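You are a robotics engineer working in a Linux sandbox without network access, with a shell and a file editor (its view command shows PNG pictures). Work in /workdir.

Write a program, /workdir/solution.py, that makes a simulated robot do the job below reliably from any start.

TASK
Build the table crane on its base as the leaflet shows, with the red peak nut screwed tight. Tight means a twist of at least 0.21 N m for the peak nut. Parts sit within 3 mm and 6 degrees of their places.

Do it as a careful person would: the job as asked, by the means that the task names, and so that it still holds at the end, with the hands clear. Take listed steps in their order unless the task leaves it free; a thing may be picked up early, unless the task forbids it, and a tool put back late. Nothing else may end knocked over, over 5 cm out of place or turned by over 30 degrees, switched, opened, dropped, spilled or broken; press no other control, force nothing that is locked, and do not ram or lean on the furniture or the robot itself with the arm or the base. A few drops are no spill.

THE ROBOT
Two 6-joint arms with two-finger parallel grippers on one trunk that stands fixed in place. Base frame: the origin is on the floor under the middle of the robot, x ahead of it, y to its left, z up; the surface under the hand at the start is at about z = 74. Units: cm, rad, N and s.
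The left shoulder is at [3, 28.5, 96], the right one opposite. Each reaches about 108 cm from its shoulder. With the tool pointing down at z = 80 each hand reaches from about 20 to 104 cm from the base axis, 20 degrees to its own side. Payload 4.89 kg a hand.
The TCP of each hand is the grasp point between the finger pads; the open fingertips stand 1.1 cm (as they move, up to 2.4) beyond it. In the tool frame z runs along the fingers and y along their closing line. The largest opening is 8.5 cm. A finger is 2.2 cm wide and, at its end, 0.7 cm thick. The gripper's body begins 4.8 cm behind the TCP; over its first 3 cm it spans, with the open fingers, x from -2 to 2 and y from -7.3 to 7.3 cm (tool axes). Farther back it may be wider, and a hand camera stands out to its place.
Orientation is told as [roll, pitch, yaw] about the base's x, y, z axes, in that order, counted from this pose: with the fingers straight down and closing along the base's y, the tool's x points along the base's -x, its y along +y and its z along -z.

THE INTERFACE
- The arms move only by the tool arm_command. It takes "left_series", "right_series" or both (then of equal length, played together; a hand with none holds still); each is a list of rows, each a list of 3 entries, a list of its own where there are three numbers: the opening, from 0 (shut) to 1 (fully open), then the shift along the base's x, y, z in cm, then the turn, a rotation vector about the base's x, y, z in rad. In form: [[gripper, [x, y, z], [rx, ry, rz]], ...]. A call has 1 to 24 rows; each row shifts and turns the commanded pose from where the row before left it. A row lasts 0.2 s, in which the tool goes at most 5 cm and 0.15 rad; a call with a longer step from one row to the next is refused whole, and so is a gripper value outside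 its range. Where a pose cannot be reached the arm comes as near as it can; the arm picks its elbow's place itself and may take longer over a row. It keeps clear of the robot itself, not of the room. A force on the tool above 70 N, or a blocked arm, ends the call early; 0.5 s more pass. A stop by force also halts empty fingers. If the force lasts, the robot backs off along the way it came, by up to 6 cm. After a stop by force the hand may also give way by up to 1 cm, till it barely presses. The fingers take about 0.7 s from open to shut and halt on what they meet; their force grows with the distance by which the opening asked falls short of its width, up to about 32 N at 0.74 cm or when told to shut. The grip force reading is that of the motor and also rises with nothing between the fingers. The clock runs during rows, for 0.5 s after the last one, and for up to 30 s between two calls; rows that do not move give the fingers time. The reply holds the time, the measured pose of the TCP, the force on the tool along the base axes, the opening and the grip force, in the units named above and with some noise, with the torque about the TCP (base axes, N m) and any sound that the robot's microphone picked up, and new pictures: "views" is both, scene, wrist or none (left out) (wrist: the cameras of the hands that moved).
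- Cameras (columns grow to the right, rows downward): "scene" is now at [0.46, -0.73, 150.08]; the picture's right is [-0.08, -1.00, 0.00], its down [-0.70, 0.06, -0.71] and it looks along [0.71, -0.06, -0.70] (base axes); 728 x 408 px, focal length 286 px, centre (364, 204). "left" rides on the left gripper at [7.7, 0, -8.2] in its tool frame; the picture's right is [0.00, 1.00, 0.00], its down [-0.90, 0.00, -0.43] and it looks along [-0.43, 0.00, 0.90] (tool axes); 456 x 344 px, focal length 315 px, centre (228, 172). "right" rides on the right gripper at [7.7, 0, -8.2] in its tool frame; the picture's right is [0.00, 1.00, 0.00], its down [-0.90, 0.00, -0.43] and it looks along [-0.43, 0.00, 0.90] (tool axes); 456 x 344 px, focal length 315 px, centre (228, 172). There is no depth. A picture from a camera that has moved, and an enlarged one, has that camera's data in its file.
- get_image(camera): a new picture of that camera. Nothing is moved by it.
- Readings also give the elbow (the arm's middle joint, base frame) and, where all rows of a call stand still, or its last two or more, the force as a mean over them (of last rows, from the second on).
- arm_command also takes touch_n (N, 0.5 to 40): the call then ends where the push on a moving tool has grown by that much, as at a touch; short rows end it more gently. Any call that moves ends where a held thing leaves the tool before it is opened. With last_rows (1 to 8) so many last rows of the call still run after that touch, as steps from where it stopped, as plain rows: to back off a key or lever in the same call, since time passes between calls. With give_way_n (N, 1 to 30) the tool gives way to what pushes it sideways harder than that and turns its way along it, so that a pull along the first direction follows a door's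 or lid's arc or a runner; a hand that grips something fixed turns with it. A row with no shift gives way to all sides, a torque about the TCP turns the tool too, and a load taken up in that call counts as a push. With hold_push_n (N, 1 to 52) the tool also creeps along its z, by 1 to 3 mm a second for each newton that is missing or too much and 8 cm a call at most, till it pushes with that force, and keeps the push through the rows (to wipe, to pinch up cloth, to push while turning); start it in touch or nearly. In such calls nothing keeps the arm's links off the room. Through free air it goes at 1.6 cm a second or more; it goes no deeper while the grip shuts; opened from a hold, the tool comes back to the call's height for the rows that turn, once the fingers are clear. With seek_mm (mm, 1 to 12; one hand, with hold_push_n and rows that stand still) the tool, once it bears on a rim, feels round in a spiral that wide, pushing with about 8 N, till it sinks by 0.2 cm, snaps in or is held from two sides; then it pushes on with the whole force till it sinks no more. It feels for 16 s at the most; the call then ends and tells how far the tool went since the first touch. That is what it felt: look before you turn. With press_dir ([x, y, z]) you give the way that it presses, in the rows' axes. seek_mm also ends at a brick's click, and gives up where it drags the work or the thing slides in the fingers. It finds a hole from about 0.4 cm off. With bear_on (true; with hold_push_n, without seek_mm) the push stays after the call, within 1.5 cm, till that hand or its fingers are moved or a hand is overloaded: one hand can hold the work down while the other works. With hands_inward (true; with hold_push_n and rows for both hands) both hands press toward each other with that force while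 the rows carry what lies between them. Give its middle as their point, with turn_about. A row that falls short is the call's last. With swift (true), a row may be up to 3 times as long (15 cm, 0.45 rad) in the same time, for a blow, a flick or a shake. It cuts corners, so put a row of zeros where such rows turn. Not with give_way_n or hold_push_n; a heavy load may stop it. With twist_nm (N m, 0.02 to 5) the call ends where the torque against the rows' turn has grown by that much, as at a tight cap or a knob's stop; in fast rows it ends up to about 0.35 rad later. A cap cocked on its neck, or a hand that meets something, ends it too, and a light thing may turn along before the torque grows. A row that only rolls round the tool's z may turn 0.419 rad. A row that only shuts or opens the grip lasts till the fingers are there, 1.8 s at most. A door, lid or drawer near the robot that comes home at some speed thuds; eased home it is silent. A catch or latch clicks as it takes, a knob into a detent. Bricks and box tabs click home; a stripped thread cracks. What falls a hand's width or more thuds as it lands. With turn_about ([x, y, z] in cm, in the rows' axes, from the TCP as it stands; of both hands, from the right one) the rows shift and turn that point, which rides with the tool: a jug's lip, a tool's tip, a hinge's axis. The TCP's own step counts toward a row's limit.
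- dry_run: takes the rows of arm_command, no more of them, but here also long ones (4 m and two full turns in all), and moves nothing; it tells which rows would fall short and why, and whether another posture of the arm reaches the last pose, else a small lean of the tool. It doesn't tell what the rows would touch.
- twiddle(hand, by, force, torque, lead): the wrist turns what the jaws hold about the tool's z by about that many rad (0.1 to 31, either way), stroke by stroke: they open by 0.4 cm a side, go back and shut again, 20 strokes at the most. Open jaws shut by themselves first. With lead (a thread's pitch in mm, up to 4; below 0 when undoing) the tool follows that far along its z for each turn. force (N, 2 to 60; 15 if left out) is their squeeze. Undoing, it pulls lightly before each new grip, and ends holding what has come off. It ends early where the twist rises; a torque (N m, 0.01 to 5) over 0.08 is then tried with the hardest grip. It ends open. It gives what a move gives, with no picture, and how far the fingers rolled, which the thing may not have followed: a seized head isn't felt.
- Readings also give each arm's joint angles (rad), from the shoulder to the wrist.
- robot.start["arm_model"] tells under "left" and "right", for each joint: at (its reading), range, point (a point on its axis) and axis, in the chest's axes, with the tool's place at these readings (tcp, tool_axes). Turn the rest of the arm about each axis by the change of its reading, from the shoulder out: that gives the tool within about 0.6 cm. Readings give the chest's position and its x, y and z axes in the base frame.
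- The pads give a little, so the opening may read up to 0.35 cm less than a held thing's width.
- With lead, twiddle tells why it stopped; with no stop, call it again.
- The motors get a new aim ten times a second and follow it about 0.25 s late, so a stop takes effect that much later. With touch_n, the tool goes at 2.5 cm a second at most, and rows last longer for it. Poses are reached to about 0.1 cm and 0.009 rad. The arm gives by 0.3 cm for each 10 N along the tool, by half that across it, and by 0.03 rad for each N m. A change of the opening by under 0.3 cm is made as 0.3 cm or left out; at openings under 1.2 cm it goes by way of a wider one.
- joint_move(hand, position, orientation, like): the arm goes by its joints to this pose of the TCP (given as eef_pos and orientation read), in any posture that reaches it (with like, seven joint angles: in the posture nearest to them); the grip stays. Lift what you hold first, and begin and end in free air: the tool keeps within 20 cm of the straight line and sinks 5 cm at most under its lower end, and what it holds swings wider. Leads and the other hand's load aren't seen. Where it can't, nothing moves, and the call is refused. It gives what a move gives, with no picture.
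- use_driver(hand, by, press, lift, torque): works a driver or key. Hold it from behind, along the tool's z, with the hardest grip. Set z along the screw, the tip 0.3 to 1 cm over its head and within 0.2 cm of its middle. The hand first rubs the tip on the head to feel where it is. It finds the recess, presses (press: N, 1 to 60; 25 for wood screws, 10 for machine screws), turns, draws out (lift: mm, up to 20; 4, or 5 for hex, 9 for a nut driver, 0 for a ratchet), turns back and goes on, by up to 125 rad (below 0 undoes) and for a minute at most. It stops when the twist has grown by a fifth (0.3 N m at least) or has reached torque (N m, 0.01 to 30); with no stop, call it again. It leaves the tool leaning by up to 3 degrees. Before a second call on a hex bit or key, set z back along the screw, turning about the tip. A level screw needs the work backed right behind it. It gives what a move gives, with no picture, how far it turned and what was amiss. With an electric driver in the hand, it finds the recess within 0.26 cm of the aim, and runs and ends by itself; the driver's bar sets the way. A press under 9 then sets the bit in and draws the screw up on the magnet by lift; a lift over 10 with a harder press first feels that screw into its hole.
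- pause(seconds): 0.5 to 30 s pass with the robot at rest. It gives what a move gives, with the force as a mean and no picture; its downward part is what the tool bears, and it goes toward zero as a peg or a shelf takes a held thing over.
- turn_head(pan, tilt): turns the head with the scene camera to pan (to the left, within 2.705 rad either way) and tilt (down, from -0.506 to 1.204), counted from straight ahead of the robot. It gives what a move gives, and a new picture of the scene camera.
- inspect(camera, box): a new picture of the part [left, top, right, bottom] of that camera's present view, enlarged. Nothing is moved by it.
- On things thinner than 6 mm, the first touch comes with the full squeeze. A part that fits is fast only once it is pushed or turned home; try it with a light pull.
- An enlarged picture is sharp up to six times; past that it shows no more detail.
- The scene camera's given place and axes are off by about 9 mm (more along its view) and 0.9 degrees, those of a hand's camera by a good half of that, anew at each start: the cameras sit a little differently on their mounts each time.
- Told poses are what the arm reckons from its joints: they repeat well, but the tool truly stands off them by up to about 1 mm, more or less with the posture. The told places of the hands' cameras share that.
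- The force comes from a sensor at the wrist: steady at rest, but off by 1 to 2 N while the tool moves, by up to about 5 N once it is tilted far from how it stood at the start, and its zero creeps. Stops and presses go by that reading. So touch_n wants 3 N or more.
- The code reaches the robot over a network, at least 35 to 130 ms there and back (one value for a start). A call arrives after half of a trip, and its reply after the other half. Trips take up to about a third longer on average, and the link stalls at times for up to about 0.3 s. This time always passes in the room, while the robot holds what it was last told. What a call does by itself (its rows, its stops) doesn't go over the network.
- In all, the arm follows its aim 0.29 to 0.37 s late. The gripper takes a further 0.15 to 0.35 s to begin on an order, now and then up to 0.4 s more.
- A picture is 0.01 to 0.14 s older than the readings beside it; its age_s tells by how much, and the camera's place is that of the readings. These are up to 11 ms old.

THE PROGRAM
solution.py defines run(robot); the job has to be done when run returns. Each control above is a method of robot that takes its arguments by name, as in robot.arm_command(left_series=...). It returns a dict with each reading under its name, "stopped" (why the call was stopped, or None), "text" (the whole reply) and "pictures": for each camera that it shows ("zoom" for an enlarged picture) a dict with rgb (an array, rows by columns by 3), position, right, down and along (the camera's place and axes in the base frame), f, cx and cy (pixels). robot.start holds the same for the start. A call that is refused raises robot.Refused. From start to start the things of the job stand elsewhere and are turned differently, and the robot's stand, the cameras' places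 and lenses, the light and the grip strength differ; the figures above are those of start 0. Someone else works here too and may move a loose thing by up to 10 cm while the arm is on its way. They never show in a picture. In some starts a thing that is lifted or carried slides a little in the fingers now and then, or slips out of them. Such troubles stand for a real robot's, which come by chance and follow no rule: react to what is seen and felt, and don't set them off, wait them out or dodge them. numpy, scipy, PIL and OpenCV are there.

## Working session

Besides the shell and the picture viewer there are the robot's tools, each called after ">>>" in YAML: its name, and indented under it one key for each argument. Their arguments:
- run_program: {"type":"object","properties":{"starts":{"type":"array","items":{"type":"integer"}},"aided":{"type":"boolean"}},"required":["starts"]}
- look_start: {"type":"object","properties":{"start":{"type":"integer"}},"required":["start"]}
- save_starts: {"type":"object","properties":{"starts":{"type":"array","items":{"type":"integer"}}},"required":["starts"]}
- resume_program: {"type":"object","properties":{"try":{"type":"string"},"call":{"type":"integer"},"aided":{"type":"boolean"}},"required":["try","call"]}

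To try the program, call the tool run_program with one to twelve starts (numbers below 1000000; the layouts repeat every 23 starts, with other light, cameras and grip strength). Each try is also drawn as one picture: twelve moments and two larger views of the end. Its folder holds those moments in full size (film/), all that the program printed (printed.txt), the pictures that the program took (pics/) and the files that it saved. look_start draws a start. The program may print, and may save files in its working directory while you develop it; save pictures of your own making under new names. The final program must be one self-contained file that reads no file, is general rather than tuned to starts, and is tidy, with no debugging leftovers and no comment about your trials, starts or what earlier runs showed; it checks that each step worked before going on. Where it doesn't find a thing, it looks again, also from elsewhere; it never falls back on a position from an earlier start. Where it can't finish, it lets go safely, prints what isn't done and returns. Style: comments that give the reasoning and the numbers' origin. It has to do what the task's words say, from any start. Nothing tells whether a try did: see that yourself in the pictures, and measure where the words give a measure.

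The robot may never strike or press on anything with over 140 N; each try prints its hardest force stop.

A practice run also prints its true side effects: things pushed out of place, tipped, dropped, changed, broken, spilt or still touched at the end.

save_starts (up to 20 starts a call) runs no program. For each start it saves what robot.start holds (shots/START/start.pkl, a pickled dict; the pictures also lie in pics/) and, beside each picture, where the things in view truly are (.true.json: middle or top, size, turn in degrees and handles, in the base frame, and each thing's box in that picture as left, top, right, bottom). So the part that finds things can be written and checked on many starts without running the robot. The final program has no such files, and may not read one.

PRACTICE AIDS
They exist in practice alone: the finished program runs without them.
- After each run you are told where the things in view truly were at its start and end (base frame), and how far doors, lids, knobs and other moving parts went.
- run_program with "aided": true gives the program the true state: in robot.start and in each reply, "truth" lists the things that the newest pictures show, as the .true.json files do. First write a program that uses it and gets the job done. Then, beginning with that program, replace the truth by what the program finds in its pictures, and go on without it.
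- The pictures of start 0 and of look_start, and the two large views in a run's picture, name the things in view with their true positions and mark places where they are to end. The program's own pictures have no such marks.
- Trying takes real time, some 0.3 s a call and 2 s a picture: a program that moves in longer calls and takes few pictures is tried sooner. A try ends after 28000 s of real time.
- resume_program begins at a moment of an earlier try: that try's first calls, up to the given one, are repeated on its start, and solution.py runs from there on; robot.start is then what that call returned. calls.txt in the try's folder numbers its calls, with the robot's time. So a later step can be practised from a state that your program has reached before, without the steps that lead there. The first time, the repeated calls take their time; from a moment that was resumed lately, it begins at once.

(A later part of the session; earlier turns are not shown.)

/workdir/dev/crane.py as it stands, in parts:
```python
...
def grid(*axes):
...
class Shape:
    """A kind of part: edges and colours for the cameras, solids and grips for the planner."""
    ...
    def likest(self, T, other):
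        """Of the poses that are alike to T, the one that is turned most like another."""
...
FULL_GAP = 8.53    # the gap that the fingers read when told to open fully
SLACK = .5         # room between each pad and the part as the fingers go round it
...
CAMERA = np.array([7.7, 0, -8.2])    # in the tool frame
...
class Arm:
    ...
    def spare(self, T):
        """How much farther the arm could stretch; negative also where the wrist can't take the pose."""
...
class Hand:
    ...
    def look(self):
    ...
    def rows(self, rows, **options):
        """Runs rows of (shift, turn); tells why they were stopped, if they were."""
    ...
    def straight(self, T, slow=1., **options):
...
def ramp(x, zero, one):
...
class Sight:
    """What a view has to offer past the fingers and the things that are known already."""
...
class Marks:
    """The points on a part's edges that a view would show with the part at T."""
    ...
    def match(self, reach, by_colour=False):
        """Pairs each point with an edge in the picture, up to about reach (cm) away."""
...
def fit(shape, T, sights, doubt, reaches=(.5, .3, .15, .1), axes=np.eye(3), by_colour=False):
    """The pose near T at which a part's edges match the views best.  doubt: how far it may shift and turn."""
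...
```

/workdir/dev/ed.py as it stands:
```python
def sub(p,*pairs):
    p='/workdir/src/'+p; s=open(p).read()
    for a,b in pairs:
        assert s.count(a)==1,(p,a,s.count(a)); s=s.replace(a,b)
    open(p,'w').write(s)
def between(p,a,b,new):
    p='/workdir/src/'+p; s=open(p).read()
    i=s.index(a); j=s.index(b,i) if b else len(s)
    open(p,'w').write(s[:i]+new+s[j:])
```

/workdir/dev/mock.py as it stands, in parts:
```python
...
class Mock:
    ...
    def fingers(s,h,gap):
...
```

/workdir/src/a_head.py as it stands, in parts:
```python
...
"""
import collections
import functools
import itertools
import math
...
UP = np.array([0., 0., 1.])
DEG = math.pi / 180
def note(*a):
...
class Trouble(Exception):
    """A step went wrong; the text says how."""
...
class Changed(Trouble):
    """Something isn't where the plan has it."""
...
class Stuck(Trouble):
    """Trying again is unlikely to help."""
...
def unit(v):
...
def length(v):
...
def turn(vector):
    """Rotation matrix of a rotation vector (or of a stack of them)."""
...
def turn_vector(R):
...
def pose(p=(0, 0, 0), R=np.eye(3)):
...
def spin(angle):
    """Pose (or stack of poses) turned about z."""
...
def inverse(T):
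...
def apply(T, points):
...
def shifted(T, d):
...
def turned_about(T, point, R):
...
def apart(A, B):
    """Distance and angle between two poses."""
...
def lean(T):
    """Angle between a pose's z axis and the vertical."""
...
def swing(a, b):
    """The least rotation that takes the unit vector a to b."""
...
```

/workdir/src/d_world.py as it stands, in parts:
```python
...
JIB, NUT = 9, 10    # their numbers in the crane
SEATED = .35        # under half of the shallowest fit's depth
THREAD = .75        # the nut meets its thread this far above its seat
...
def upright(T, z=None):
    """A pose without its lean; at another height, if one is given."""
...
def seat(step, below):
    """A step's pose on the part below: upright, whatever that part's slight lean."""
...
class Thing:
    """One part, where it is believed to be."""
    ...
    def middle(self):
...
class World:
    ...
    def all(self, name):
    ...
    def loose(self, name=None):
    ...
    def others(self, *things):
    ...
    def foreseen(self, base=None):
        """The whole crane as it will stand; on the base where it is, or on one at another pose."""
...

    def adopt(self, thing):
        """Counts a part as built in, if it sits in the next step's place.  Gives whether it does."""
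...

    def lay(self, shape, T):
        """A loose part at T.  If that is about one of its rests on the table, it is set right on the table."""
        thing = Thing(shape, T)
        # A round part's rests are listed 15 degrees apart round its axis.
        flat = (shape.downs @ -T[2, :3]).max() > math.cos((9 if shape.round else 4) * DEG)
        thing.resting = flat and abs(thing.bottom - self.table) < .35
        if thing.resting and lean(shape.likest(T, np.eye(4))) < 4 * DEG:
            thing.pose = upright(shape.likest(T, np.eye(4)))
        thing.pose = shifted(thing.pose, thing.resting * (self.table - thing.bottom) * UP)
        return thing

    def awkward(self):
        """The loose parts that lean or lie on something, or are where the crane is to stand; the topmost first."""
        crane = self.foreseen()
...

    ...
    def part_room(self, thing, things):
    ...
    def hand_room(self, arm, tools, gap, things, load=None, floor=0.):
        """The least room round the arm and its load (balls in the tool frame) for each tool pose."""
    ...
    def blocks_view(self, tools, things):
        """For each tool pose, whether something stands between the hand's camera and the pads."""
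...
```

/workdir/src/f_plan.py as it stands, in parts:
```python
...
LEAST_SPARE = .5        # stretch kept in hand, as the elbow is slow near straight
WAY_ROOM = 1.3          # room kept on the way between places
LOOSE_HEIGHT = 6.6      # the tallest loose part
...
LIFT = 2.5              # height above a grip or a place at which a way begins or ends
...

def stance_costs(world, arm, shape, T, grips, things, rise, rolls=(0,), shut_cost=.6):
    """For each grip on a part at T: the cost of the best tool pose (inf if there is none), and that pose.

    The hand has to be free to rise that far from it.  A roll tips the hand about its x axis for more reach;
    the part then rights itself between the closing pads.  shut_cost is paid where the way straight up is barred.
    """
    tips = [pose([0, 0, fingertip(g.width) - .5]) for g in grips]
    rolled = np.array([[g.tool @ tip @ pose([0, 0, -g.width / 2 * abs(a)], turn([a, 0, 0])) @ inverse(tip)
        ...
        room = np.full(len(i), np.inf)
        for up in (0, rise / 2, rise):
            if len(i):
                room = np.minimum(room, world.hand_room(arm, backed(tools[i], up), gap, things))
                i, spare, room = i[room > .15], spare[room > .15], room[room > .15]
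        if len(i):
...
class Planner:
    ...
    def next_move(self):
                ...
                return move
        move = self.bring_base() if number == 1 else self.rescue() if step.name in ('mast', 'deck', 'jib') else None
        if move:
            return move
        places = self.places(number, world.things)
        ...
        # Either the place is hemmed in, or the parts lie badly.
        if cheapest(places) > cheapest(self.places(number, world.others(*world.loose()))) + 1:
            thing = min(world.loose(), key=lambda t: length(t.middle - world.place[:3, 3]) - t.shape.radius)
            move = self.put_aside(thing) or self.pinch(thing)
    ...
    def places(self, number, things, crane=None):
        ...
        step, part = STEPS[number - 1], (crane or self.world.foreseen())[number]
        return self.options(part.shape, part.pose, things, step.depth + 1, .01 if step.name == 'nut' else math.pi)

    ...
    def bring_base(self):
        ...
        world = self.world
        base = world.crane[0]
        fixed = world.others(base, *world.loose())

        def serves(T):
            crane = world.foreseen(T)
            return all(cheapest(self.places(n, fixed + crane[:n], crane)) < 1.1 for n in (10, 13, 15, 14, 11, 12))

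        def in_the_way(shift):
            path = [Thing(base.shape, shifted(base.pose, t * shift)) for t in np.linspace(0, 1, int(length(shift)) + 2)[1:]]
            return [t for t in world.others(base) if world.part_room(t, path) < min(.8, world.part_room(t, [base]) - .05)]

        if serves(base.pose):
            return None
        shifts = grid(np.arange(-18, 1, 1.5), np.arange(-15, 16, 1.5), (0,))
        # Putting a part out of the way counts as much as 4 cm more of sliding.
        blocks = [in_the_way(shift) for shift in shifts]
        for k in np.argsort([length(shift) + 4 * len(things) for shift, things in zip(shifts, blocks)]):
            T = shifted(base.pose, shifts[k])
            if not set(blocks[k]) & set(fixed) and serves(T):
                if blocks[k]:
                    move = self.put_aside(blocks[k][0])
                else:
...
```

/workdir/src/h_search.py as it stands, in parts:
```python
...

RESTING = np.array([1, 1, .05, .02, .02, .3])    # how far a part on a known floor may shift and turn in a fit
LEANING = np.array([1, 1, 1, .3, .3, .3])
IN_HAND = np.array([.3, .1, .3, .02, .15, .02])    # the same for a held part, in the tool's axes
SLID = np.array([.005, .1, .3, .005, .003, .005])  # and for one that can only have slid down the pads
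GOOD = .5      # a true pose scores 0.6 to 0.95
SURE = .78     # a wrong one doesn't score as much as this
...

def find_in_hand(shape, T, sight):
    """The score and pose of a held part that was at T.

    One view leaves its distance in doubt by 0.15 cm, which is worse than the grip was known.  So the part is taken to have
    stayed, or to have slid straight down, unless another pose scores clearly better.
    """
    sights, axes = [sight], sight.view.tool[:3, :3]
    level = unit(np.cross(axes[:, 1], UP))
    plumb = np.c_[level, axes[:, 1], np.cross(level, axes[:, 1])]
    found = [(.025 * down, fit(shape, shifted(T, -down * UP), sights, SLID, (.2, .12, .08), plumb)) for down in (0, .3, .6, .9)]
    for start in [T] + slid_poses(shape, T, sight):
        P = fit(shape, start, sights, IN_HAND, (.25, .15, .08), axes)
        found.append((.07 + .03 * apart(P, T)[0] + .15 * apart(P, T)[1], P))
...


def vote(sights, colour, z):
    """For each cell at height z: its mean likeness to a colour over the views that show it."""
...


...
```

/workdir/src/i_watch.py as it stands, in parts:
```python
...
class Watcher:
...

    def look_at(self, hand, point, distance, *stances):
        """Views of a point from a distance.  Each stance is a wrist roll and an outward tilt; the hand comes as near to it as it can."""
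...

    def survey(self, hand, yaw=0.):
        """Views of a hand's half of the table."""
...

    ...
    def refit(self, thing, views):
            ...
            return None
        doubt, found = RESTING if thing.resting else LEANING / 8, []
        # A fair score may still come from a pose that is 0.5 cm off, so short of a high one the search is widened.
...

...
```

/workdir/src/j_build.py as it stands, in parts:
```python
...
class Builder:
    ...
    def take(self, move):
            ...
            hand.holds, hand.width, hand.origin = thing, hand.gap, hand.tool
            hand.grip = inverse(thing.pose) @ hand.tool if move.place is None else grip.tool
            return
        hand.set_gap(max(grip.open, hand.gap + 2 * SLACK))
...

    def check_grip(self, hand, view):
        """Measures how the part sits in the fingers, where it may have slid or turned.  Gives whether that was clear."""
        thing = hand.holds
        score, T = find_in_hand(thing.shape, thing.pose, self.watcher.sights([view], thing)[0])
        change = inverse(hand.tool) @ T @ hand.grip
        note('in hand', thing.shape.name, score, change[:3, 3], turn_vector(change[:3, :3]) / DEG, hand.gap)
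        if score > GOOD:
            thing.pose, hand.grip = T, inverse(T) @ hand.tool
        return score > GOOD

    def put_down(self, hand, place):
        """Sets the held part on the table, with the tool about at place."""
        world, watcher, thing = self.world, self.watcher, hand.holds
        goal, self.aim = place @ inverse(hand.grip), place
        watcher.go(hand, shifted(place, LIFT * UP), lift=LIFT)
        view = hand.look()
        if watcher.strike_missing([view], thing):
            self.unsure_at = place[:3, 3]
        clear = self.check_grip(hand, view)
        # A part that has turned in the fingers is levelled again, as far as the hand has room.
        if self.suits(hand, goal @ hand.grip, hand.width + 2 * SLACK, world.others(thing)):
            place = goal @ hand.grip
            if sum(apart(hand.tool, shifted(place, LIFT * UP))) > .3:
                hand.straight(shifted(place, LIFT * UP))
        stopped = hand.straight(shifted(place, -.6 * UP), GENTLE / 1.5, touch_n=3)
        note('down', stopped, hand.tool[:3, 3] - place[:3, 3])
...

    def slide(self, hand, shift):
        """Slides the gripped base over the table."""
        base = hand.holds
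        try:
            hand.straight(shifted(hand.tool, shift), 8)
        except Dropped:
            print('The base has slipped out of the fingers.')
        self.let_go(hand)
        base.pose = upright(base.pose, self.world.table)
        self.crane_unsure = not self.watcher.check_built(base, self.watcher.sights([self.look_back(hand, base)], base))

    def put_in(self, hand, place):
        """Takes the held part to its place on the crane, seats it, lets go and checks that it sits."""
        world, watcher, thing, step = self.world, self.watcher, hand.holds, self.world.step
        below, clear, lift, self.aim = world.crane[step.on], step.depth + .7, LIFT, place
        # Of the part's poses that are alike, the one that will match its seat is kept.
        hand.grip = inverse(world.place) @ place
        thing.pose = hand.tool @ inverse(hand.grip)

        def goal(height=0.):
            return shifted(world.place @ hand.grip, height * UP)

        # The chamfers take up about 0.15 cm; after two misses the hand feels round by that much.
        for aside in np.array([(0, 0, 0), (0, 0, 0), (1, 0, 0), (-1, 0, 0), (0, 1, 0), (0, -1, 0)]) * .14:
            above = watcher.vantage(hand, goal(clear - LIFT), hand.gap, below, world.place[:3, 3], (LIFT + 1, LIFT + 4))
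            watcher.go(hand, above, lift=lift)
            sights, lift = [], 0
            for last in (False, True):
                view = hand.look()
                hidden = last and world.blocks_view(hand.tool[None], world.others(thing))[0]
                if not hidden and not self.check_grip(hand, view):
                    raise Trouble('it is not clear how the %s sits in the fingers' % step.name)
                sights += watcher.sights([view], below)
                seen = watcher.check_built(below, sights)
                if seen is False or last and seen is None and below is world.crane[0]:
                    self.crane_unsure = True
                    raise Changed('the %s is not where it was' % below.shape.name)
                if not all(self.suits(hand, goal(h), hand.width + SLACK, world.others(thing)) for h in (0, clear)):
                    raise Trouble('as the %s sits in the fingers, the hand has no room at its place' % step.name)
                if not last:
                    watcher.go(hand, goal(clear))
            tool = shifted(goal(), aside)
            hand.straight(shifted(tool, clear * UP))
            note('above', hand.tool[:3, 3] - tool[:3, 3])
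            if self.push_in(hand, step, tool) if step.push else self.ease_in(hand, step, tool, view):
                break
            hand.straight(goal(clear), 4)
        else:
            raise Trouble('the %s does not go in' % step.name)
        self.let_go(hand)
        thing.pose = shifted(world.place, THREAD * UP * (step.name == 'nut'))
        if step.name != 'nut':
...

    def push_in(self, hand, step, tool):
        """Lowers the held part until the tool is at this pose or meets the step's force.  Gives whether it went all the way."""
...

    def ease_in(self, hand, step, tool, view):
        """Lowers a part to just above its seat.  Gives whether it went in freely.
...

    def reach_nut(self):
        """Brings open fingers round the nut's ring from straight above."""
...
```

```bash
cd /workdir && cp -r src src_017 && ./x.sh <<'EOF'
from ed import *
# A: lay
between('d_world.py','    def lay(self, shape, T):','    def awkward','''    def lay(self, shape, T):
        """A loose part at T.  If that is about one of its rests on the table, it is set right on the table."""
        T = shape.likest(T, np.eye(4))
        # A round part's rests are listed for its x side.
        thing = Thing(shape, T @ spin(math.atan2(-T[2, 1], -T[2, 0])) if shape.round else T)
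        down = min(shape.downs.reshape(-1, 3) @ thing.pose[:3, :3].T, key=lambda down: down[2])
        thing.resting = down[2] < -math.cos(5 * DEG) and abs(thing.bottom - self.table) < .35
        if thing.resting:
            thing.pose = turned_about(thing.pose, thing.middle, swing(down, -UP))
            thing.pose = shifted(thing.pose, (self.table - thing.bottom) * UP)
        return thing

''')
sub('h_search.py',('''RESTING = np.array([1, 1, .05, .02, .02, .3])    # how far a part on a known floor may shift and turn in a fit
LEANING = np.array([1, 1, 1, .3, .3, .3])
IN_HAND = np.array([.3, .1, .3, .02, .15, .02])    # the same for a held part, in the tool's axes
SLID = np.array([.005, .1, .3, .005, .003, .005])  # and for one that can only have slid down the pads
''','''# How far a fit may shift and turn a part: along x, y and z, then about them.
RESTING = np.array([1, 1, .05, .02, .02, .3])        # on a known floor
LAID = np.array([1, 1, .03, .006, .006, .3])         # in a known rest on the table
LEANING = np.array([1, 1, 1, .3, .3, .3])
IN_HAND = np.array([.3, .1, .3, .02, .15, .02])      # held; in the tool's axes
SLID = np.array([.005, .1, .3, .005, .003, .005])    # held, and only slid down the pads
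'''),
('''def find_in_hand(shape, T, sight):
    """The score and pose of a held part that was at T.
''','''def find_in_hand(shape, T, sights):
    """The score and pose of a held part that was at T, from views with one tool pose.
'''),
('''    One view leaves its distance in doubt by 0.15 cm, which is worse than the grip was known.  So the part is taken to have
    stayed, or to have slid straight down, unless another pose scores clearly better.
    """
    sights, axes = [sight], sight.view.tool[:3, :3]
''','''    They leave its distance in doubt by 0.15 cm, which is worse than the grip was known.  So the part is taken to have
    stayed, or to have slid straight down, unless another pose scores clearly better.
    """
    axes = sights[0].view.tool[:3, :3]
'''),
('slid_poses(shape, T, sight):\n        P','slid_poses(shape, T, sights[0]):\n        P'),
('''def vote(sights, colour, z):''','''def find_leaning(shape, T, sights):
    """The best score and pose for a part that leans on the rim of its seat at T."""
    starts = [shifted(T @ pose(R=turn(angle * axis)), .3 * UP) for angle in (-.4, -.2, .2, .4) for axis in np.eye(3)[:2]]
    poses = [fit(shape, start, sights, LEANING / 3) for start in starts]
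    return max(((judge(shape, P, sights, True)[0], P) for P in poses), key=first)


class Gauge:
    """Tells how far the crane's top has given way at the next place since a first view.

    Pressed beside the tower's axis, the deck and all on it tip as one on the edge of the last mast.
    """

    def __init__(self, world, view):
        self.world, self.parts = world, world.crane[JIB - 1:]
        self.top, self.point = joined(self.parts, world.place[:3, 3]), world.place[:3, 3]
        arm = (self.point - self.parts[0].pose[:3, 3]) * [1, 1, 0]
        self.outward, self.lever = unit(arm), length(arm) - 2.2
        self.start = np.eye(4)
        self.clarity, self.start = self.find(self.sight(view), 0, [.1, .1, .05, .01, .01, .02])

    def sight(self, view):
        return Sight(view, self.world.others(*self.parts))

    def find(self, sight, angle, doubt):
        """The share of the top's edges that are in place, and its pose, fitted from a start that is tipped by an angle."""
        T = turned_about(self.start, self.parts[0].pose[:3, 3] + 2.2 * self.outward, turn(angle * np.cross(UP, self.outward)))
        found = []
        for reaches in ((.2, .12, .08), (.4, .2, .12, .08))[:1 + (angle == 0)]:
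            P = fit(self.top, T, [sight], doubt, reaches)
            marks = Marks(sight, self.top, P).match(.1)
            found.append((marks.lengths @ (marks.strength * ramp(np.abs(marks.offsets), 1.5, .5)) / (marks.lengths.sum() + 1), P))
        return max(found, key=first)

    def read(self, view):
        """The shift of the place, or None if the top isn't found again."""
        sight = self.sight(view)
        # A fit draws the edges in from 0.1 cm.  The nut's peak is 8 cm from the pivot.
        angles = np.arange(13) * .09 / max(self.lever, 8)
        clarity, T = max((self.find(sight, angle, [.1, .1, .02, .004, .004, .02]) for angle in angles), key=first)
        note('gauge', self.clarity, clarity, (apply(T, [self.point]) - apply(self.start, [self.point]))[0] @ np.c_[self.outward, np.cross(UP, self.outward), UP])
        return (apply(T, [self.point]) - apply(self.start, [self.point]))[0] if clarity > .65 * self.clarity else None


def joined(parts, middle):
    """Several things as one shape in the base frame, with all that a fit needs."""
    whole = Shape('top', 1, 'any')
    for part in parts:
        T, edges = part.pose, part.shape.edges
        whole.edges.append(np.c_[apply(T, edges[:, :3]), (edges[:, 3:12].reshape(-1, 3) @ T[:3, :3].T).reshape(-1, 9), edges[:, 12:]])
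        whole.hulls += [(planes @ inverse(T), apply(T, corners), colour) for planes, corners, colour in part.shape.hulls]
    whole.edges, whole.middle = np.vstack(whole.edges), middle
    return whole


def vote(sights, colour, z):'''))
sub('i_watch.py',('doubt, found = RESTING if thing.resting else LEANING / 8, []','doubt, found = LAID if thing.resting else LEANING / 8, []'))
between('i_watch.py','    def look_at(self','    def survey','''    def outlooks(self, hand, point, distance):
        """The free tool poses from which a hand's camera sees a point at a distance."""
        world, arm = self.world, hand.arm
        leans = [(0, 0)] + list(itertools.product(np.array([15, 30, 45]) * DEG, np.arange(8) * 45 * DEG))
        leans = [(math.sin(t) * math.cos(a), math.sin(t) * math.sin(a), -math.cos(t)) for t, a in leans]
        z, rolls = np.repeat(leans, 13, 0), np.tile(np.linspace(-2.7, 2.7, 13), len(leans))
        tools = arm.tools(point - 10 * z, z, rolls)
        # A little above the picture's middle the fingers hide nothing.
        tools[:, :3, 3] = point - tools[:, :3, :3] @ apply(hand.mount, distance * unit([[0, -.08, 1]]))[0]
        tools = tools[(arm.spare(tools) > 1) & (tools[:, 2, 3] > world.table + LOOSE_HEIGHT + 4)]
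        return tools[world.hand_room(arm, tools, FULL_GAP, world.things) > 2] if len(tools) else tools

    def look_at(self, hand, point, distance, *stances):
        """Views of a point from a distance.  Each stance is a wrist roll and an outward tilt; the hand comes as near to it as it can."""
        tools, views = self.outlooks(hand, point, distance), []
        for roll, tilt in stances if len(tools) else ():
            wanted = math.sin(tilt) * unit((point - hand.arm.root) * [1, 1, 0]) - math.cos(tilt) * UP
            wanted = hand.arm.tools(point[None], wanted[None], np.array([roll]))[0]
            self.go(hand, min(tools, key=lambda T: apart(T, wanted)[1]), FULL_GAP)
            views.append(hand.look())
        return views

    def look_along(self, hand, point, axis):
        """A close view of a point within about 45 degrees of a level axis, with as small a turn of the hand as will do."""
        tools = self.outlooks(hand, point, 20)
        if not len(tools):
            return []
        self.go(hand, max(tools, key=lambda T: min(abs(unit((T @ hand.mount)[:3, 3] - point) @ axis), .7) - .15 * apart(T, hand.tool)[1]), FULL_GAP)
        return [hand.look()]

    def backdrop(self, hand):
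        """A tool pose near the present one, from which the least is seen behind the held part."""
        world, things = self.world, self.world.others(hand.holds)
        tools = shifted(hand.tool, grid((0, -8, 8), (0, -8, 8), (4, 9)))
        tools = tools[(hand.arm.spare(tools) > LEAST_SPARE) & (tools[:, 0, 3] >= min(hand.tool[0, 3], world.spots[:, 0].min()))
                      & (world.hand_room(hand.arm, tools, hand.gap, things, hand.load) > WAY_ROOM)]
        # The line of sight past the part, which widens as the part's outline does.
        far = np.arange(1.3, 4, .1)
        behind = CAMERA + np.outer(far, apply(inverse(hand.grip), hand.holds.shape.middle[None])[0] - CAMERA)
        return max(tools, key=lambda T: world.room(apply(T, behind)[None], 1.5 * far, things, -99)[0] - .1 * apart(T, hand.tool)[0],
                   default=shifted(hand.tool, LIFT * UP))

''')
sub('f_plan.py',
('def stance_costs(world, arm, shape, T, grips, things, rise, rolls=(0,), shut_cost=.6):','def stance_costs(world, arm, shape, T, grips, things, rise, rolls=(0,), shut_cost=.6, seating=False):'),
('''shut_cost is paid where the way straight up is barred.
''','''shut_cost is paid where the way straight up is barred.
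    For seating a part, the fingers need room also while they are closed on it: their tips then stand out farther.
'''),
('''        for up in (0, rise / 2, rise):
            if len(i):
                room = np.minimum(room, world.hand_room(arm, backed(tools[i], up), gap, things))
''','''        for up, closed in [(0, 0), (rise / 2, 0), (rise, 0)] + [(0, 2 * SLACK)] * seating:
            if len(i):
                room = np.minimum(room, world.hand_room(arm, backed(tools[i], up), gap - closed, things))
'''),
(""".01 if step.name == 'nut' else math.pi)""",""".01 if step.name == 'nut' else math.pi, seating=True)"""),
("""        move = self.bring_base() if number == 1 else self.rescue() if step.name in ('mast', 'deck', 'jib') else None
        if move:
""","""        # The base can be taken by its spigot until the first mast, part 5, covers that.
        move = number in (1, 5) and self.bring_base() or step.name in ('mast', 'deck', 'jib') and self.rescue()
        if move:
"""),
("""        if cheapest(places) > cheapest(self.places(number, world.others(*world.loose()))) + 1:
""","""        least = cheapest(self.places(number, world.others(*world.loose())))
        if np.isinf(least):
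            raise Stuck("no hand reaches the %s's place" % step.name)
        if cheapest(places) > least + 1:
"""))
between('f_plan.py','        base = world.crane[0]\n        fixed','                if blocks[k]:','''        base = world.crane[0]
        fixed = world.others(*world.crane, *world.loose())

        def serves(T, margin):
            """The hands need some reach to spare, to look at the parts from above their places."""
            crane = world.foreseen(shifted(T, [margin, 0, 0]))
            return all(cheapest(self.places(n, fixed + crane[:n], crane)) < 1.1 for n in (10, 13, 15, 14, 11, 12))

        def in_the_way(shift):
            path = [Thing(base.shape, shifted(base.pose, t * shift)) for t in np.linspace(0, 1, int(length(shift)) + 2)[1:]]
            return [t for t in world.others(*world.crane) if world.part_room(t, path) < min(.8, world.part_room(t, [base]) - .05)]

        if serves(base.pose, 1.5):
            return None
        shifts = grid(np.arange(-19.5, 1, 1.5), np.arange(-15, 16, 1.5), (0,))
        # Putting a part out of the way counts as much as 4 cm more of sliding.
        blocks = [in_the_way(shift) for shift in shifts]
        for k in np.argsort([length(shift) + 4 * len(things) for shift, things in zip(shifts, blocks)]):
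            T = shifted(base.pose, shifts[k])
            if not set(blocks[k]) & set(fixed) and serves(T, 2.5) and serves(T, 1.5):
''')
sub('j_build.py',
("""            hand.grip = inverse(thing.pose) @ hand.tool if move.place is None else grip.tool
""","""            # The closing pads centre the part and square it to themselves; the rest of what the hand missed its aim by remains.
            miss = inverse(pick) @ hand.tool
            miss = pose(miss[:3, 3] * [1, 0, 1], turn(turn_vector(miss[:3, :3]) * [0, 1, 0]))
            hand.grip = inverse(thing.pose) @ hand.tool if move.place is None else grip.tool @ miss
"""))
between('j_build.py','    def check_grip','    def put_down','''    def check_grip(self, hand, view):
        """Measures how the part sits in the fingers, where it may have slid or turned.  Gives whether that was clear."""
        watcher, thing = self.watcher, hand.holds
        sights = watcher.sights([view], thing)
        for last in (False, True):
            score, T = find_in_hand(thing.shape, thing.pose, sights)
            distance, angle = apart(T, thing.pose)
            change = inverse(hand.tool) @ T @ hand.grip
            note('in hand', thing.shape.name, score, change[:3, 3], turn_vector(change[:3, :3]) / DEG, hand.gap)
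            if last or score > GOOD and distance + 2 * angle < .18:
                break
            # Edges behind the part can feign a slide, so a second view with another background has to bear it out.
            watcher.go(hand, watcher.backdrop(hand), lift=LIFT)
            sights[0].view = copy.copy(view)
            sights[0].view.tool = hand.tool
            sights = watcher.sights([hand.look()], thing) + sights
        if score > GOOD:
            thing.pose, hand.grip = T, inverse(T) @ hand.tool
        return score > GOOD

''')
sub('j_build.py',("""            place = goal @ hand.grip
            if sum(apart(hand.tool, shifted(place, LIFT * UP))) > .3:
                hand.straight(shifted(place, LIFT * UP))
""","""            place = goal @ hand.grip
        if sum(apart(hand.tool, shifted(place, LIFT * UP))) > .3:
            watcher.go(hand, shifted(place, LIFT * UP))
"""))
between('j_build.py','    def slide(self','    def put_in','''    def slide(self, hand, shift):
        """Slides the gripped base over the table."""
        base, before = hand.holds, self.world.crane[0].pose
        try:
            hand.straight(shifted(hand.tool, shift), 8)
        except Dropped:
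            print('The base has slipped out of the fingers.')
        self.let_go(hand)
        after, base.pose = upright(base.pose, self.world.table), before
        self.world.shift(base, after)
        self.crane_unsure = not self.watcher.check_built(base, self.watcher.sights([self.look_back(hand, base)], base))

''')
between('j_build.py','    def put_in','    def push_in','''    def put_in(self, hand, place):
        """Takes the held part to its place on the crane, seats it, lets go and checks that it sits."""
        world, watcher, thing, step = self.world, self.watcher, hand.holds, self.world.step
        below, clear, lift, self.aim = world.crane[step.on], step.depth + .7, LIFT, place
        # Of the part's poses that are alike, the one that will match its seat is kept.
        hand.grip = inverse(thing.shape.likest(inverse(hand.grip), inverse(place) @ world.place))
        thing.pose = hand.tool @ inverse(hand.grip)

        def goal(height=0.):
            return shifted(world.place @ hand.grip, height * UP)

        # The chamfers take up about 0.15 cm.  After a miss the hand feels round by that much: most of all along the pads,
        # where the part's place in the fingers is known least well.
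        for along, across in ((0, 0), (.15, 0), (-.15, 0), (0, .12), (0, -.12), (.3, 0), (-.3, 0)):
            above = watcher.vantage(hand, goal(clear - LIFT), hand.gap, below, world.place[:3, 3], (LIFT + 1, LIFT + 4))
            watcher.go(hand, above, lift=lift)
            sights, lift = [], 0
            for last in (False, True):
                view = hand.look()
                sights += watcher.sights([view], below)
                seen = watcher.check_built(below, sights)
                if seen is False or last and seen is None and below is world.crane[0]:
                    self.crane_unsure = True
                    raise Changed('the %s is not where it was' % below.shape.name)
                gauge = last and not step.push and Gauge(world, view)
                hidden = last and world.blocks_view(hand.tool[None], world.others(thing))[0]
                if not hidden and not self.check_grip(hand, view):
                    raise Trouble('it is not clear how the %s sits in the fingers' % step.name)
                if not all(self.suits(hand, goal(h), hand.width + gap, world.others(thing)) for h, gap in ((0, 0), (0, SLACK), (clear, 0))):
                    raise Trouble('as the %s sits in the fingers, the hand has no room at its place' % step.name)
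                y = goal()[:3, 1]
                tool = shifted(goal(), along * unit(np.cross(y, UP)) + across * y)
                watcher.go(hand, shifted(tool, clear * UP))
            note('above', hand.tool[:3, 3] - tool[:3, 3])
            if self.ease_in(hand, step, tool, gauge) if gauge else self.push_in(hand, step, tool):
                break
            # A tower that has tipped is let back slowly.
            hand.straight(shifted(hand.tool, UP), GENTLE)
            hand.straight(shifted(tool, clear * UP), 4)
        else:
            raise Trouble('the %s does not go in' % step.name)
        self.let_go(hand)
        thing.pose = shifted(world.place, THREAD * UP * (step.name == 'nut'))
        if step.name != 'nut':
            self.check_seated(hand, thing, below)
        if not world.adopt(thing):
            raise Trouble('the %s does not sit in its place' % step.name)

''')
between('j_build.py','    def ease_in','    def reach_nut','''    def ease_in(self, hand, step, tool, gauge):
        """Lowers a part to just above its seat.  Gives whether it went in.

        Beside the tower's axis the crane's top tips before the wrist feels a push.  So the part stops 0.35 cm past each
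        point where it could catch, and the camera has to show that the top hasn't given way by nearly as much.
        """
        # The hook's swivel meets the hole 3.65 cm above the seat.  Its plug may press the long jib all the way without harm.
        hook, most = step.name == 'hook', min(.22, gauge.lever * 4 * DEG)
        for height in (3.3, .05) if hook else (step.depth - .35, .15):
            stopped = hand.straight(shifted(tool, height * UP), GENTLE, touch_n=3)
            shift = gauge.read(hand.look())
            note('ease', height, stopped, hand.tool[:3, 3] - tool[:3, 3], hand.force)
            if hook and height < 1 and not stopped and shift is not None and -shift[2] > most:
                # The jib ducks under 0.1 N, too little for the plug's chamfer to work.  Led round in a shrinking spiral,
                # the plug passes over the hole, and the jib rises round it.
                t = np.linspace(0, 1, 23)
                spiral = apply(spin(6 * math.pi * t), [.25 * gauge.outward])[:, 0] * (1 - t[:, None])
                stopped = hand.rows([(shift, np.zeros(3)) for shift in np.diff(spiral, axis=0, prepend=0, append=0)], touch_n=3)
                shift = gauge.read(hand.look())
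                note('spiral', stopped, hand.tool[:3, 3] - tool[:3, 3])
            if stopped or shift is None or -shift[2] > most:
                return False
            # Where the part has pushed the top aside, the hand takes that back, or the tower would rock when let go.
            tool = shifted(tool, -shift * [1, 1, 0] * (length(shift[:2]) > .08))
        if length(shift) > .1:
            hand.straight(shifted(hand.tool, -shift), GENTLE)
        return True

    def check_seated(self, hand, thing, below):
        """Looks how a part that was just let go sits; in doubt, again from both sides."""
        world, watcher, pushed = self.world, self.watcher, self.world.step.push
        views = [self.look_back(hand, thing)]
        # A part that was only eased in may lean in its pocket, which hardly shows along the jib.
        if not pushed:
            views += watcher.look_along(hand, thing.middle, world.place[:3, 1])
        for doubt, reaches in (([.1, .1, .3, .03, .03, .05], (.3, .15, .1)), (LEANING / 3, (1, .7, .5, .3, .15, .1))):
            watcher.check_built(below, watcher.sights(views, below))
            sights = watcher.sights(views, thing)
            T = fit(thing.shape, world.place, sights, doubt, reaches)
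            score, seen = judge(thing.shape, T, sights, True)
            if not pushed:
                note('rival', score, find_leaning(thing.shape, world.place, sights)[0])
                score, T = max((score + .05, T), find_leaning(thing.shape, world.place, sights), key=first)
            change = inverse(world.place) @ T
            note('seated', thing.shape.name, score, seen, change[:3, 3], turn_vector(change[:3, :3]) / DEG)
            if doubt[0] > .1 or score > GOOD + .1 and world.sits(thing.shape, T):
                break
            views += watcher.look_at(hand, thing.middle, 22, (1.3, .3), (-1.3, .3))
        thing.pose, thing.resting = T, False
        if score < GOOD:
            self.forget(thing)
            self.crane_unsure = True
            raise Changed('the %s is not to be seen in its place' % thing.shape.name)

''')
between('d_world.py','    def adopt(self, thing):','    def lay(self','''    def sits(self, shape, T):
        """Whether a part at T is the next step's and sits in its place."""
        T, place = shape.likest(T, self.place), self.place
        aside, height = length(T[:2, 3] - place[:2, 3]), T[2, 3] - place[2, 3]
        askew = lean(T) if shape.round else apart(T, place)[1]
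        return shape.name == self.step.name and askew < 5 * DEG and aside < SEATED and -SEATED < height < SEATED + THREAD * (shape.name == 'nut')

    def adopt(self, thing):
        """Counts a part as built in, if it sits in the next step's place.  Gives whether it does."""
        if not self.sits(thing.shape, thing.pose):
            return False
        name, T = thing.shape.name, thing.shape.likest(thing.pose, self.place)
        # The jib hangs a little askew until the nut is tight; the other parts sit level.
        thing.pose = T if name == 'jib' else upright(T, None if name == 'nut' else self.place[2, 3])
        thing.resting = True
        self.crane.append(thing)
        return True

''')
sub('a_head.py',('import collections\n','import collections\nimport copy\n'))
EOF
./build.sh; cat dev/mocks.sh; cat dev/t8.py
```

```text
#!/bin/bash
# mocks.sh DROP MOVE lay:seed ...
d=$1; m=$2; shift 2
printf '%s\n' "$@" | xargs -P 2 -I{} bash -c 'a={}; timeout 900 python /workdir/dev/mock.py ${a%:*} ${a#*:} '$d' '$m' > /tmp/mock_${a/:/_}.txt 2>&1'
for a in "$@"; do echo "== $a"; cat /tmp/mock_${a/:/_}.txt | cut -c1-150; done
"""offline run of the planner"""
from vt import *
class FR: start=pickle.load(open('/workdir/shots/0/start.pkl','rb'))
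H=[Hand(FR,h) for h in('left','right')]
def sim(w,tag,verbose=False):
    P=Planner(w,H); w.spots=grid(np.arange(62,92,2.),np.arange(-44,45,2.)); o=[]; t0=time.time(); n=0; worst=0
    while len(w.crane)<16 and n<40:
        n+=1; t1=time.time()
        try: m=P.next_move()
        except Trouble as e: o.append('FAIL '+str(e)); break
        worst=max(worst,time.time()-t1); t=m.thing; nm=t.shape.name; arm=m.hand.arm
        rise=STEPS[len(w.crane)-1].depth+1 if m.final else LIFT
        if find_way(w,arm,m.hand.rest,shifted(m.pick,LIFT*UP),m.grip.open,w.things) is None: o.append('NOWAY-to-'+nm)
        if nm!='base' and not True: o.append('NOWAY-carry-'+nm)
        old=t.middle; t.pose=m.place@inverse(m.grip.tool)
        if find_way(w,arm,shifted(m.place,LIFT*UP),m.hand.rest,m.grip.open,w.things) is None: o.append('NOWAY-from-'+nm)
        roll=abs(np.arcsin(m.pick[2,1]))/DEG
        d='%s%s'%(m.hand.side[0].upper(),nm[:4])+('(%.1f p%.0f t%.0f%s)'%(m.cost,m.grip.pitch/DEG,tilts(m.pick)/DEG,' r%.0f'%roll if roll>2 else '') if m.cost>1.2 or verbose else '')
        if m.final: w.crane.append(t); o.append(d)
        else: o.append('*'+d+'%s>%s'%(old[:2].round().astype(int),t.middle[:2].round().astype(int)))
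    print(tag,'n=%d %.0fs max %.0f:'%(n,time.time()-t0,worst),*o,flush=True)
if __name__=='__main__':
    for i in map(int,sys.argv[1:]): sim(truth.world(K,i),i)
```

```bash
cd /workdir && ./x.sh <<'EOF'
from ed import *
sub('j_build.py',
("""        for doubt, reaches in (([.1, .1, .3, .03, .03, .05], (.3, .15, .1)), (LEANING / 3, (1, .7, .5, .3, .15, .1))):
""","""        for last, doubt, reaches in ((False, [.1, .1, .3, .03, .03, .05], (.3, .15, .1)), (True, LEANING / 3, (1, .7, .5, .3, .15, .1))):
"""),
("""            if not pushed:
                note('rival', score, find_leaning(thing.shape, world.place, sights)[0])
                score, T = max((score + .05, T), find_leaning(thing.shape, world.place, sights), key=first)
""","""            rival = (0, T) if pushed else find_leaning(thing.shape, world.place, sights)
            note('rival', score, rival[0], lean(rival[1]) / DEG)
            if rival[0] > score + .05:
                score, T = rival
"""),
("if doubt[0] > .1 or score","if last or score"))
EOF
./build.sh
cat > solution.py <<'EOF'
import sys; sys.path.insert(0,'/workdir/dev')
import harness
def relay(b,r,note):
    w=b.world
    for t in w.loose(): t.pose=w.lay(t.shape,t.pose).pose
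def run(robot): harness.run(robot,hook=relay,resume=('017_start6',217),limit=400)
EOF
(cd dev; nohup sh -c 'python mock.py 4 0 0 0 > /tmp/m1.txt 2>&1; python t8.py 0 1 2 3 4 5 6 7 8 9 10 11 12 13 14 15 16 17 18 19 > /tmp/t8.txt 2>&1; python mock.py 10 4 .15 .01 > /tmp/m2.txt 2>&1' >/dev/null 2>&1 &) ; sleep 240; cat /tmp/m1.txt; tail -40 runs/mock_4_0/notes.txt
```

```text
314 697s The crane is built and its nut is tight.
calls 315 t 701.9500000000152 cpu 96 real 83 MB 385
MOCK 4 0 built 15 rolled 37.5
283   654   74 above [0.00 -0.00 1.50]
285   657   75 gauge 0.68 0.65 [-0.01 -0.00 -0.08]
285   657   75 ease 0.45 None [0.00 -0.00 0.45] [0 0 0]
287   659   76 gauge 0.68 0.66 [-0.02 -0.00 -0.07]
287   659   76 ease 0.15 None [0.00 -0.00 0.15] [0 0 0]
292   665   76 built jib 0.86 0.96 [0.05 -0.01 -0.03] [-0.29 -0.66 -0.07]
292   665   76 rival 0.89 0.89 0.79
292   665   76 seated counterweight 0.89 1.39 [-0.02 0.01 0.01] [0.14 -0.35 0.09]
292   665   77 move left counterweight True 0.42 0.00 0.00 
294   670   77 refit counterweight 0.92 [0.01 0.00]
295   672   77 at pick None [0.00 0.00 -0.00]
296   673   77 gap 2.80 2.80
298   678   77 built jib 0.88 0.31 [-0.00 0.00 0.01] [-0.05 -0.29 -0.02]
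298   678   78 in hand counterweight 0.81 [0.00 -0.01 -0.02] [-0.06 -0.01 0.07] 2.80
300   679   78 built jib 0.86 0.51 [-0.02 -0.00 0.02] [-0.11 0.17 0.02]
300   679   78 in hand counterweight 0.79 [0.00 -0.00 -0.01] [0.03 -0.04 -0.04] 2.80
301   681   78 above [0.00 -0.00 1.50]
303   684   79 gauge 0.73 0.68 [0.01 -0.00 -0.01]
303   684   79 ease 0.45 None [0.00 -0.00 0.45] [0 0 0]
305   686   80 gauge 0.73 0.64 [-0.00 -0.01 -0.02]
305   686   80 ease 0.15 None [0.00 -0.00 0.15] [0 0 0]
310   692   81 built jib 0.84 0.78 [0.00 0.01 -0.03] [0.17 0.10 0.03]
310   692   81 rival 0.91 0.90 3.43
310   692   81 seated counterweight 0.91 1.42 [0.03 -0.02 -0.04] [-0.37 -1.28 -0.08]
314   697   81 built base 0.87 0.34 [-0.00 0.03 0.00] [0.01 0.01 -0.01]
314   697   81 built slab 0.83 0.51 [-0.00 -0.07 0.00] [-0.04 -0.02 0.17]
314   697   82 built slab 0.88 0.91 [0.00 -0.07 0.00] [-0.04 0.07 0.10]
314   697   82 built mast 0.89 0.13 [-0.08 0.11 0.00] [0.01 -0.02 0.53]
314   697   82 built mast 0.56 0.14 [-0.01 -0.04 -0.00] [0.02 -0.02 2.73]
314   697   82 built mast 0.61 0.12 [0.08 -0.10 -0.00] [0.13 -0.07 2.75]
314   697   82 built deck 0.73 0.44 [-0.00 -0.03 -0.00] [0.01 -0.09 0.02]
314   697   82 built jib 0.81 1.27 [-0.03 -0.01 0.01] [0.45 -0.02 -0.06]
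314   697   82 built nut 0.91 2.00 [-0.09 -0.03 0.05] [-0.04 -0.05 -0.73]
314   697   82 built winch 0.76 1.60 [-0.03 -0.00 -0.01] [-0.23 -0.04 -0.09]
314   697   82 built cab 0.90 1.92 [-0.00 -0.04 -0.01] [-0.01 -0.17 -0.02]
314   697   83 built hook 0.88 0.58 [-0.03 0.00 -0.01] [-0.22 0.13 0.03]
314   697   83 built counterweight 0.91 1.23 [0.04 -0.05 -0.00] [-0.46 0.00 0.05]
314   697   83 built counterweight 0.89 1.40 [-0.07 -0.01 -0.00] [-0.42 -0.04 0.55]
314   697   83 twist -0.05 [0.02 0.02 20.10] [0.29 -0.03 -0.05]
314   697   83 !! The crane is built and its nut is tight.
```

>>> resume_program:
  try: "017_start6"
  call: 217
  aided: true

```text
start 6: the program ran to its end; ended at 855 s after 125 calls; force stops 0; side effects: none; picture: runs/018_start6/film.png
truly, at the start (base frame, cm): crane base middle [73.3, 3.8, 75.9], turned -180.0 degrees; ballast slab middle [66.6, 45.0, 74.8], turned -157.0 degrees; ballast slab middle [77.7, 34.4, 74.8], turned 7.0 degrees; ballast slab middle [81.7, 18.4, 74.8], turned -61.0 degrees; ballast slab middle [100.4, 30.6, 74.8], turned 97.0 degrees; mast section middle [78.0, -37.2, 77.3], turned -60.0 degrees; mast section middle [67.8, -8.7, 77.3], turned 171.0 degrees; mast section middle [98.0, -30.9, 77.3], turned 86.0 degrees; slewing deck middle [76.1, -26.2, 76.7], turned 110.0 degrees; crane jib middle [92.3, -0.5, 75.1], turned -91.0 degrees; crane cab middle [63.7, -35.8, 75.5], turned 3.0 degrees; counterweight middle [87.3, 26.7, 75.5], turned -50.0 degrees; counterweight middle [62.8, 25.3, 75.5], turned -120.0 degrees; crane winch middle [90.5, 20.6, 75.5], turned 121.0 degrees; hook block middle [76.3, -15.0, 74.9], turned -154.0 degrees; peak nut middle [86.0, 3.5, 75.3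], turned 83.0 degrees
truly, at the end (base frame, cm): crane base middle [73.3, 3.8, 75.9], turned -180.0 degrees; ballast slab middle [79.1, 3.8, 75.8], turned -180.0 degrees; ballast slab middle [67.6, 3.8, 77.4], turned 0.0 degrees; ballast slab middle [67.6, 3.7, 75.8], turned -180.0 degrees; ballast slab middle [79.2, 3.9, 77.4], turned 1.0 degrees; mast section middle [73.4, 3.8, 84.3], turned -90.0 degrees; mast section middle [73.4, 3.8, 78.9], turned -180.0 degrees; mast section middle [73.4, 3.8, 89.7], turned 90.0 degrees; slewing deck middle [73.4, 5.1, 94.5], turned -180.0 degrees; crane jib middle [69.9, 3.8, 95.2], turned 180.0 degrees; crane cab middle [73.5, 7.7, 95.6], turned 1.0 degrees; counterweight middle [82.4, 3.8, 96.0], turned 0.0 degrees; counterweight middle [84.2, 3.7, 96.0], turned 179.0 degrees; crane winch middle [79.2, 3.8, 96.0], turned -180.0 degrees; hook block middle [56.0, 3.9, 93.4], turned 78.0 degrees; peak nut middle [73.5, 3.8, 98.5], turned 173.0 degrees
341 850s The crane is built and its nut is tight.
calls 342 t 855.2 cpu 30 real 488 MB 170
```

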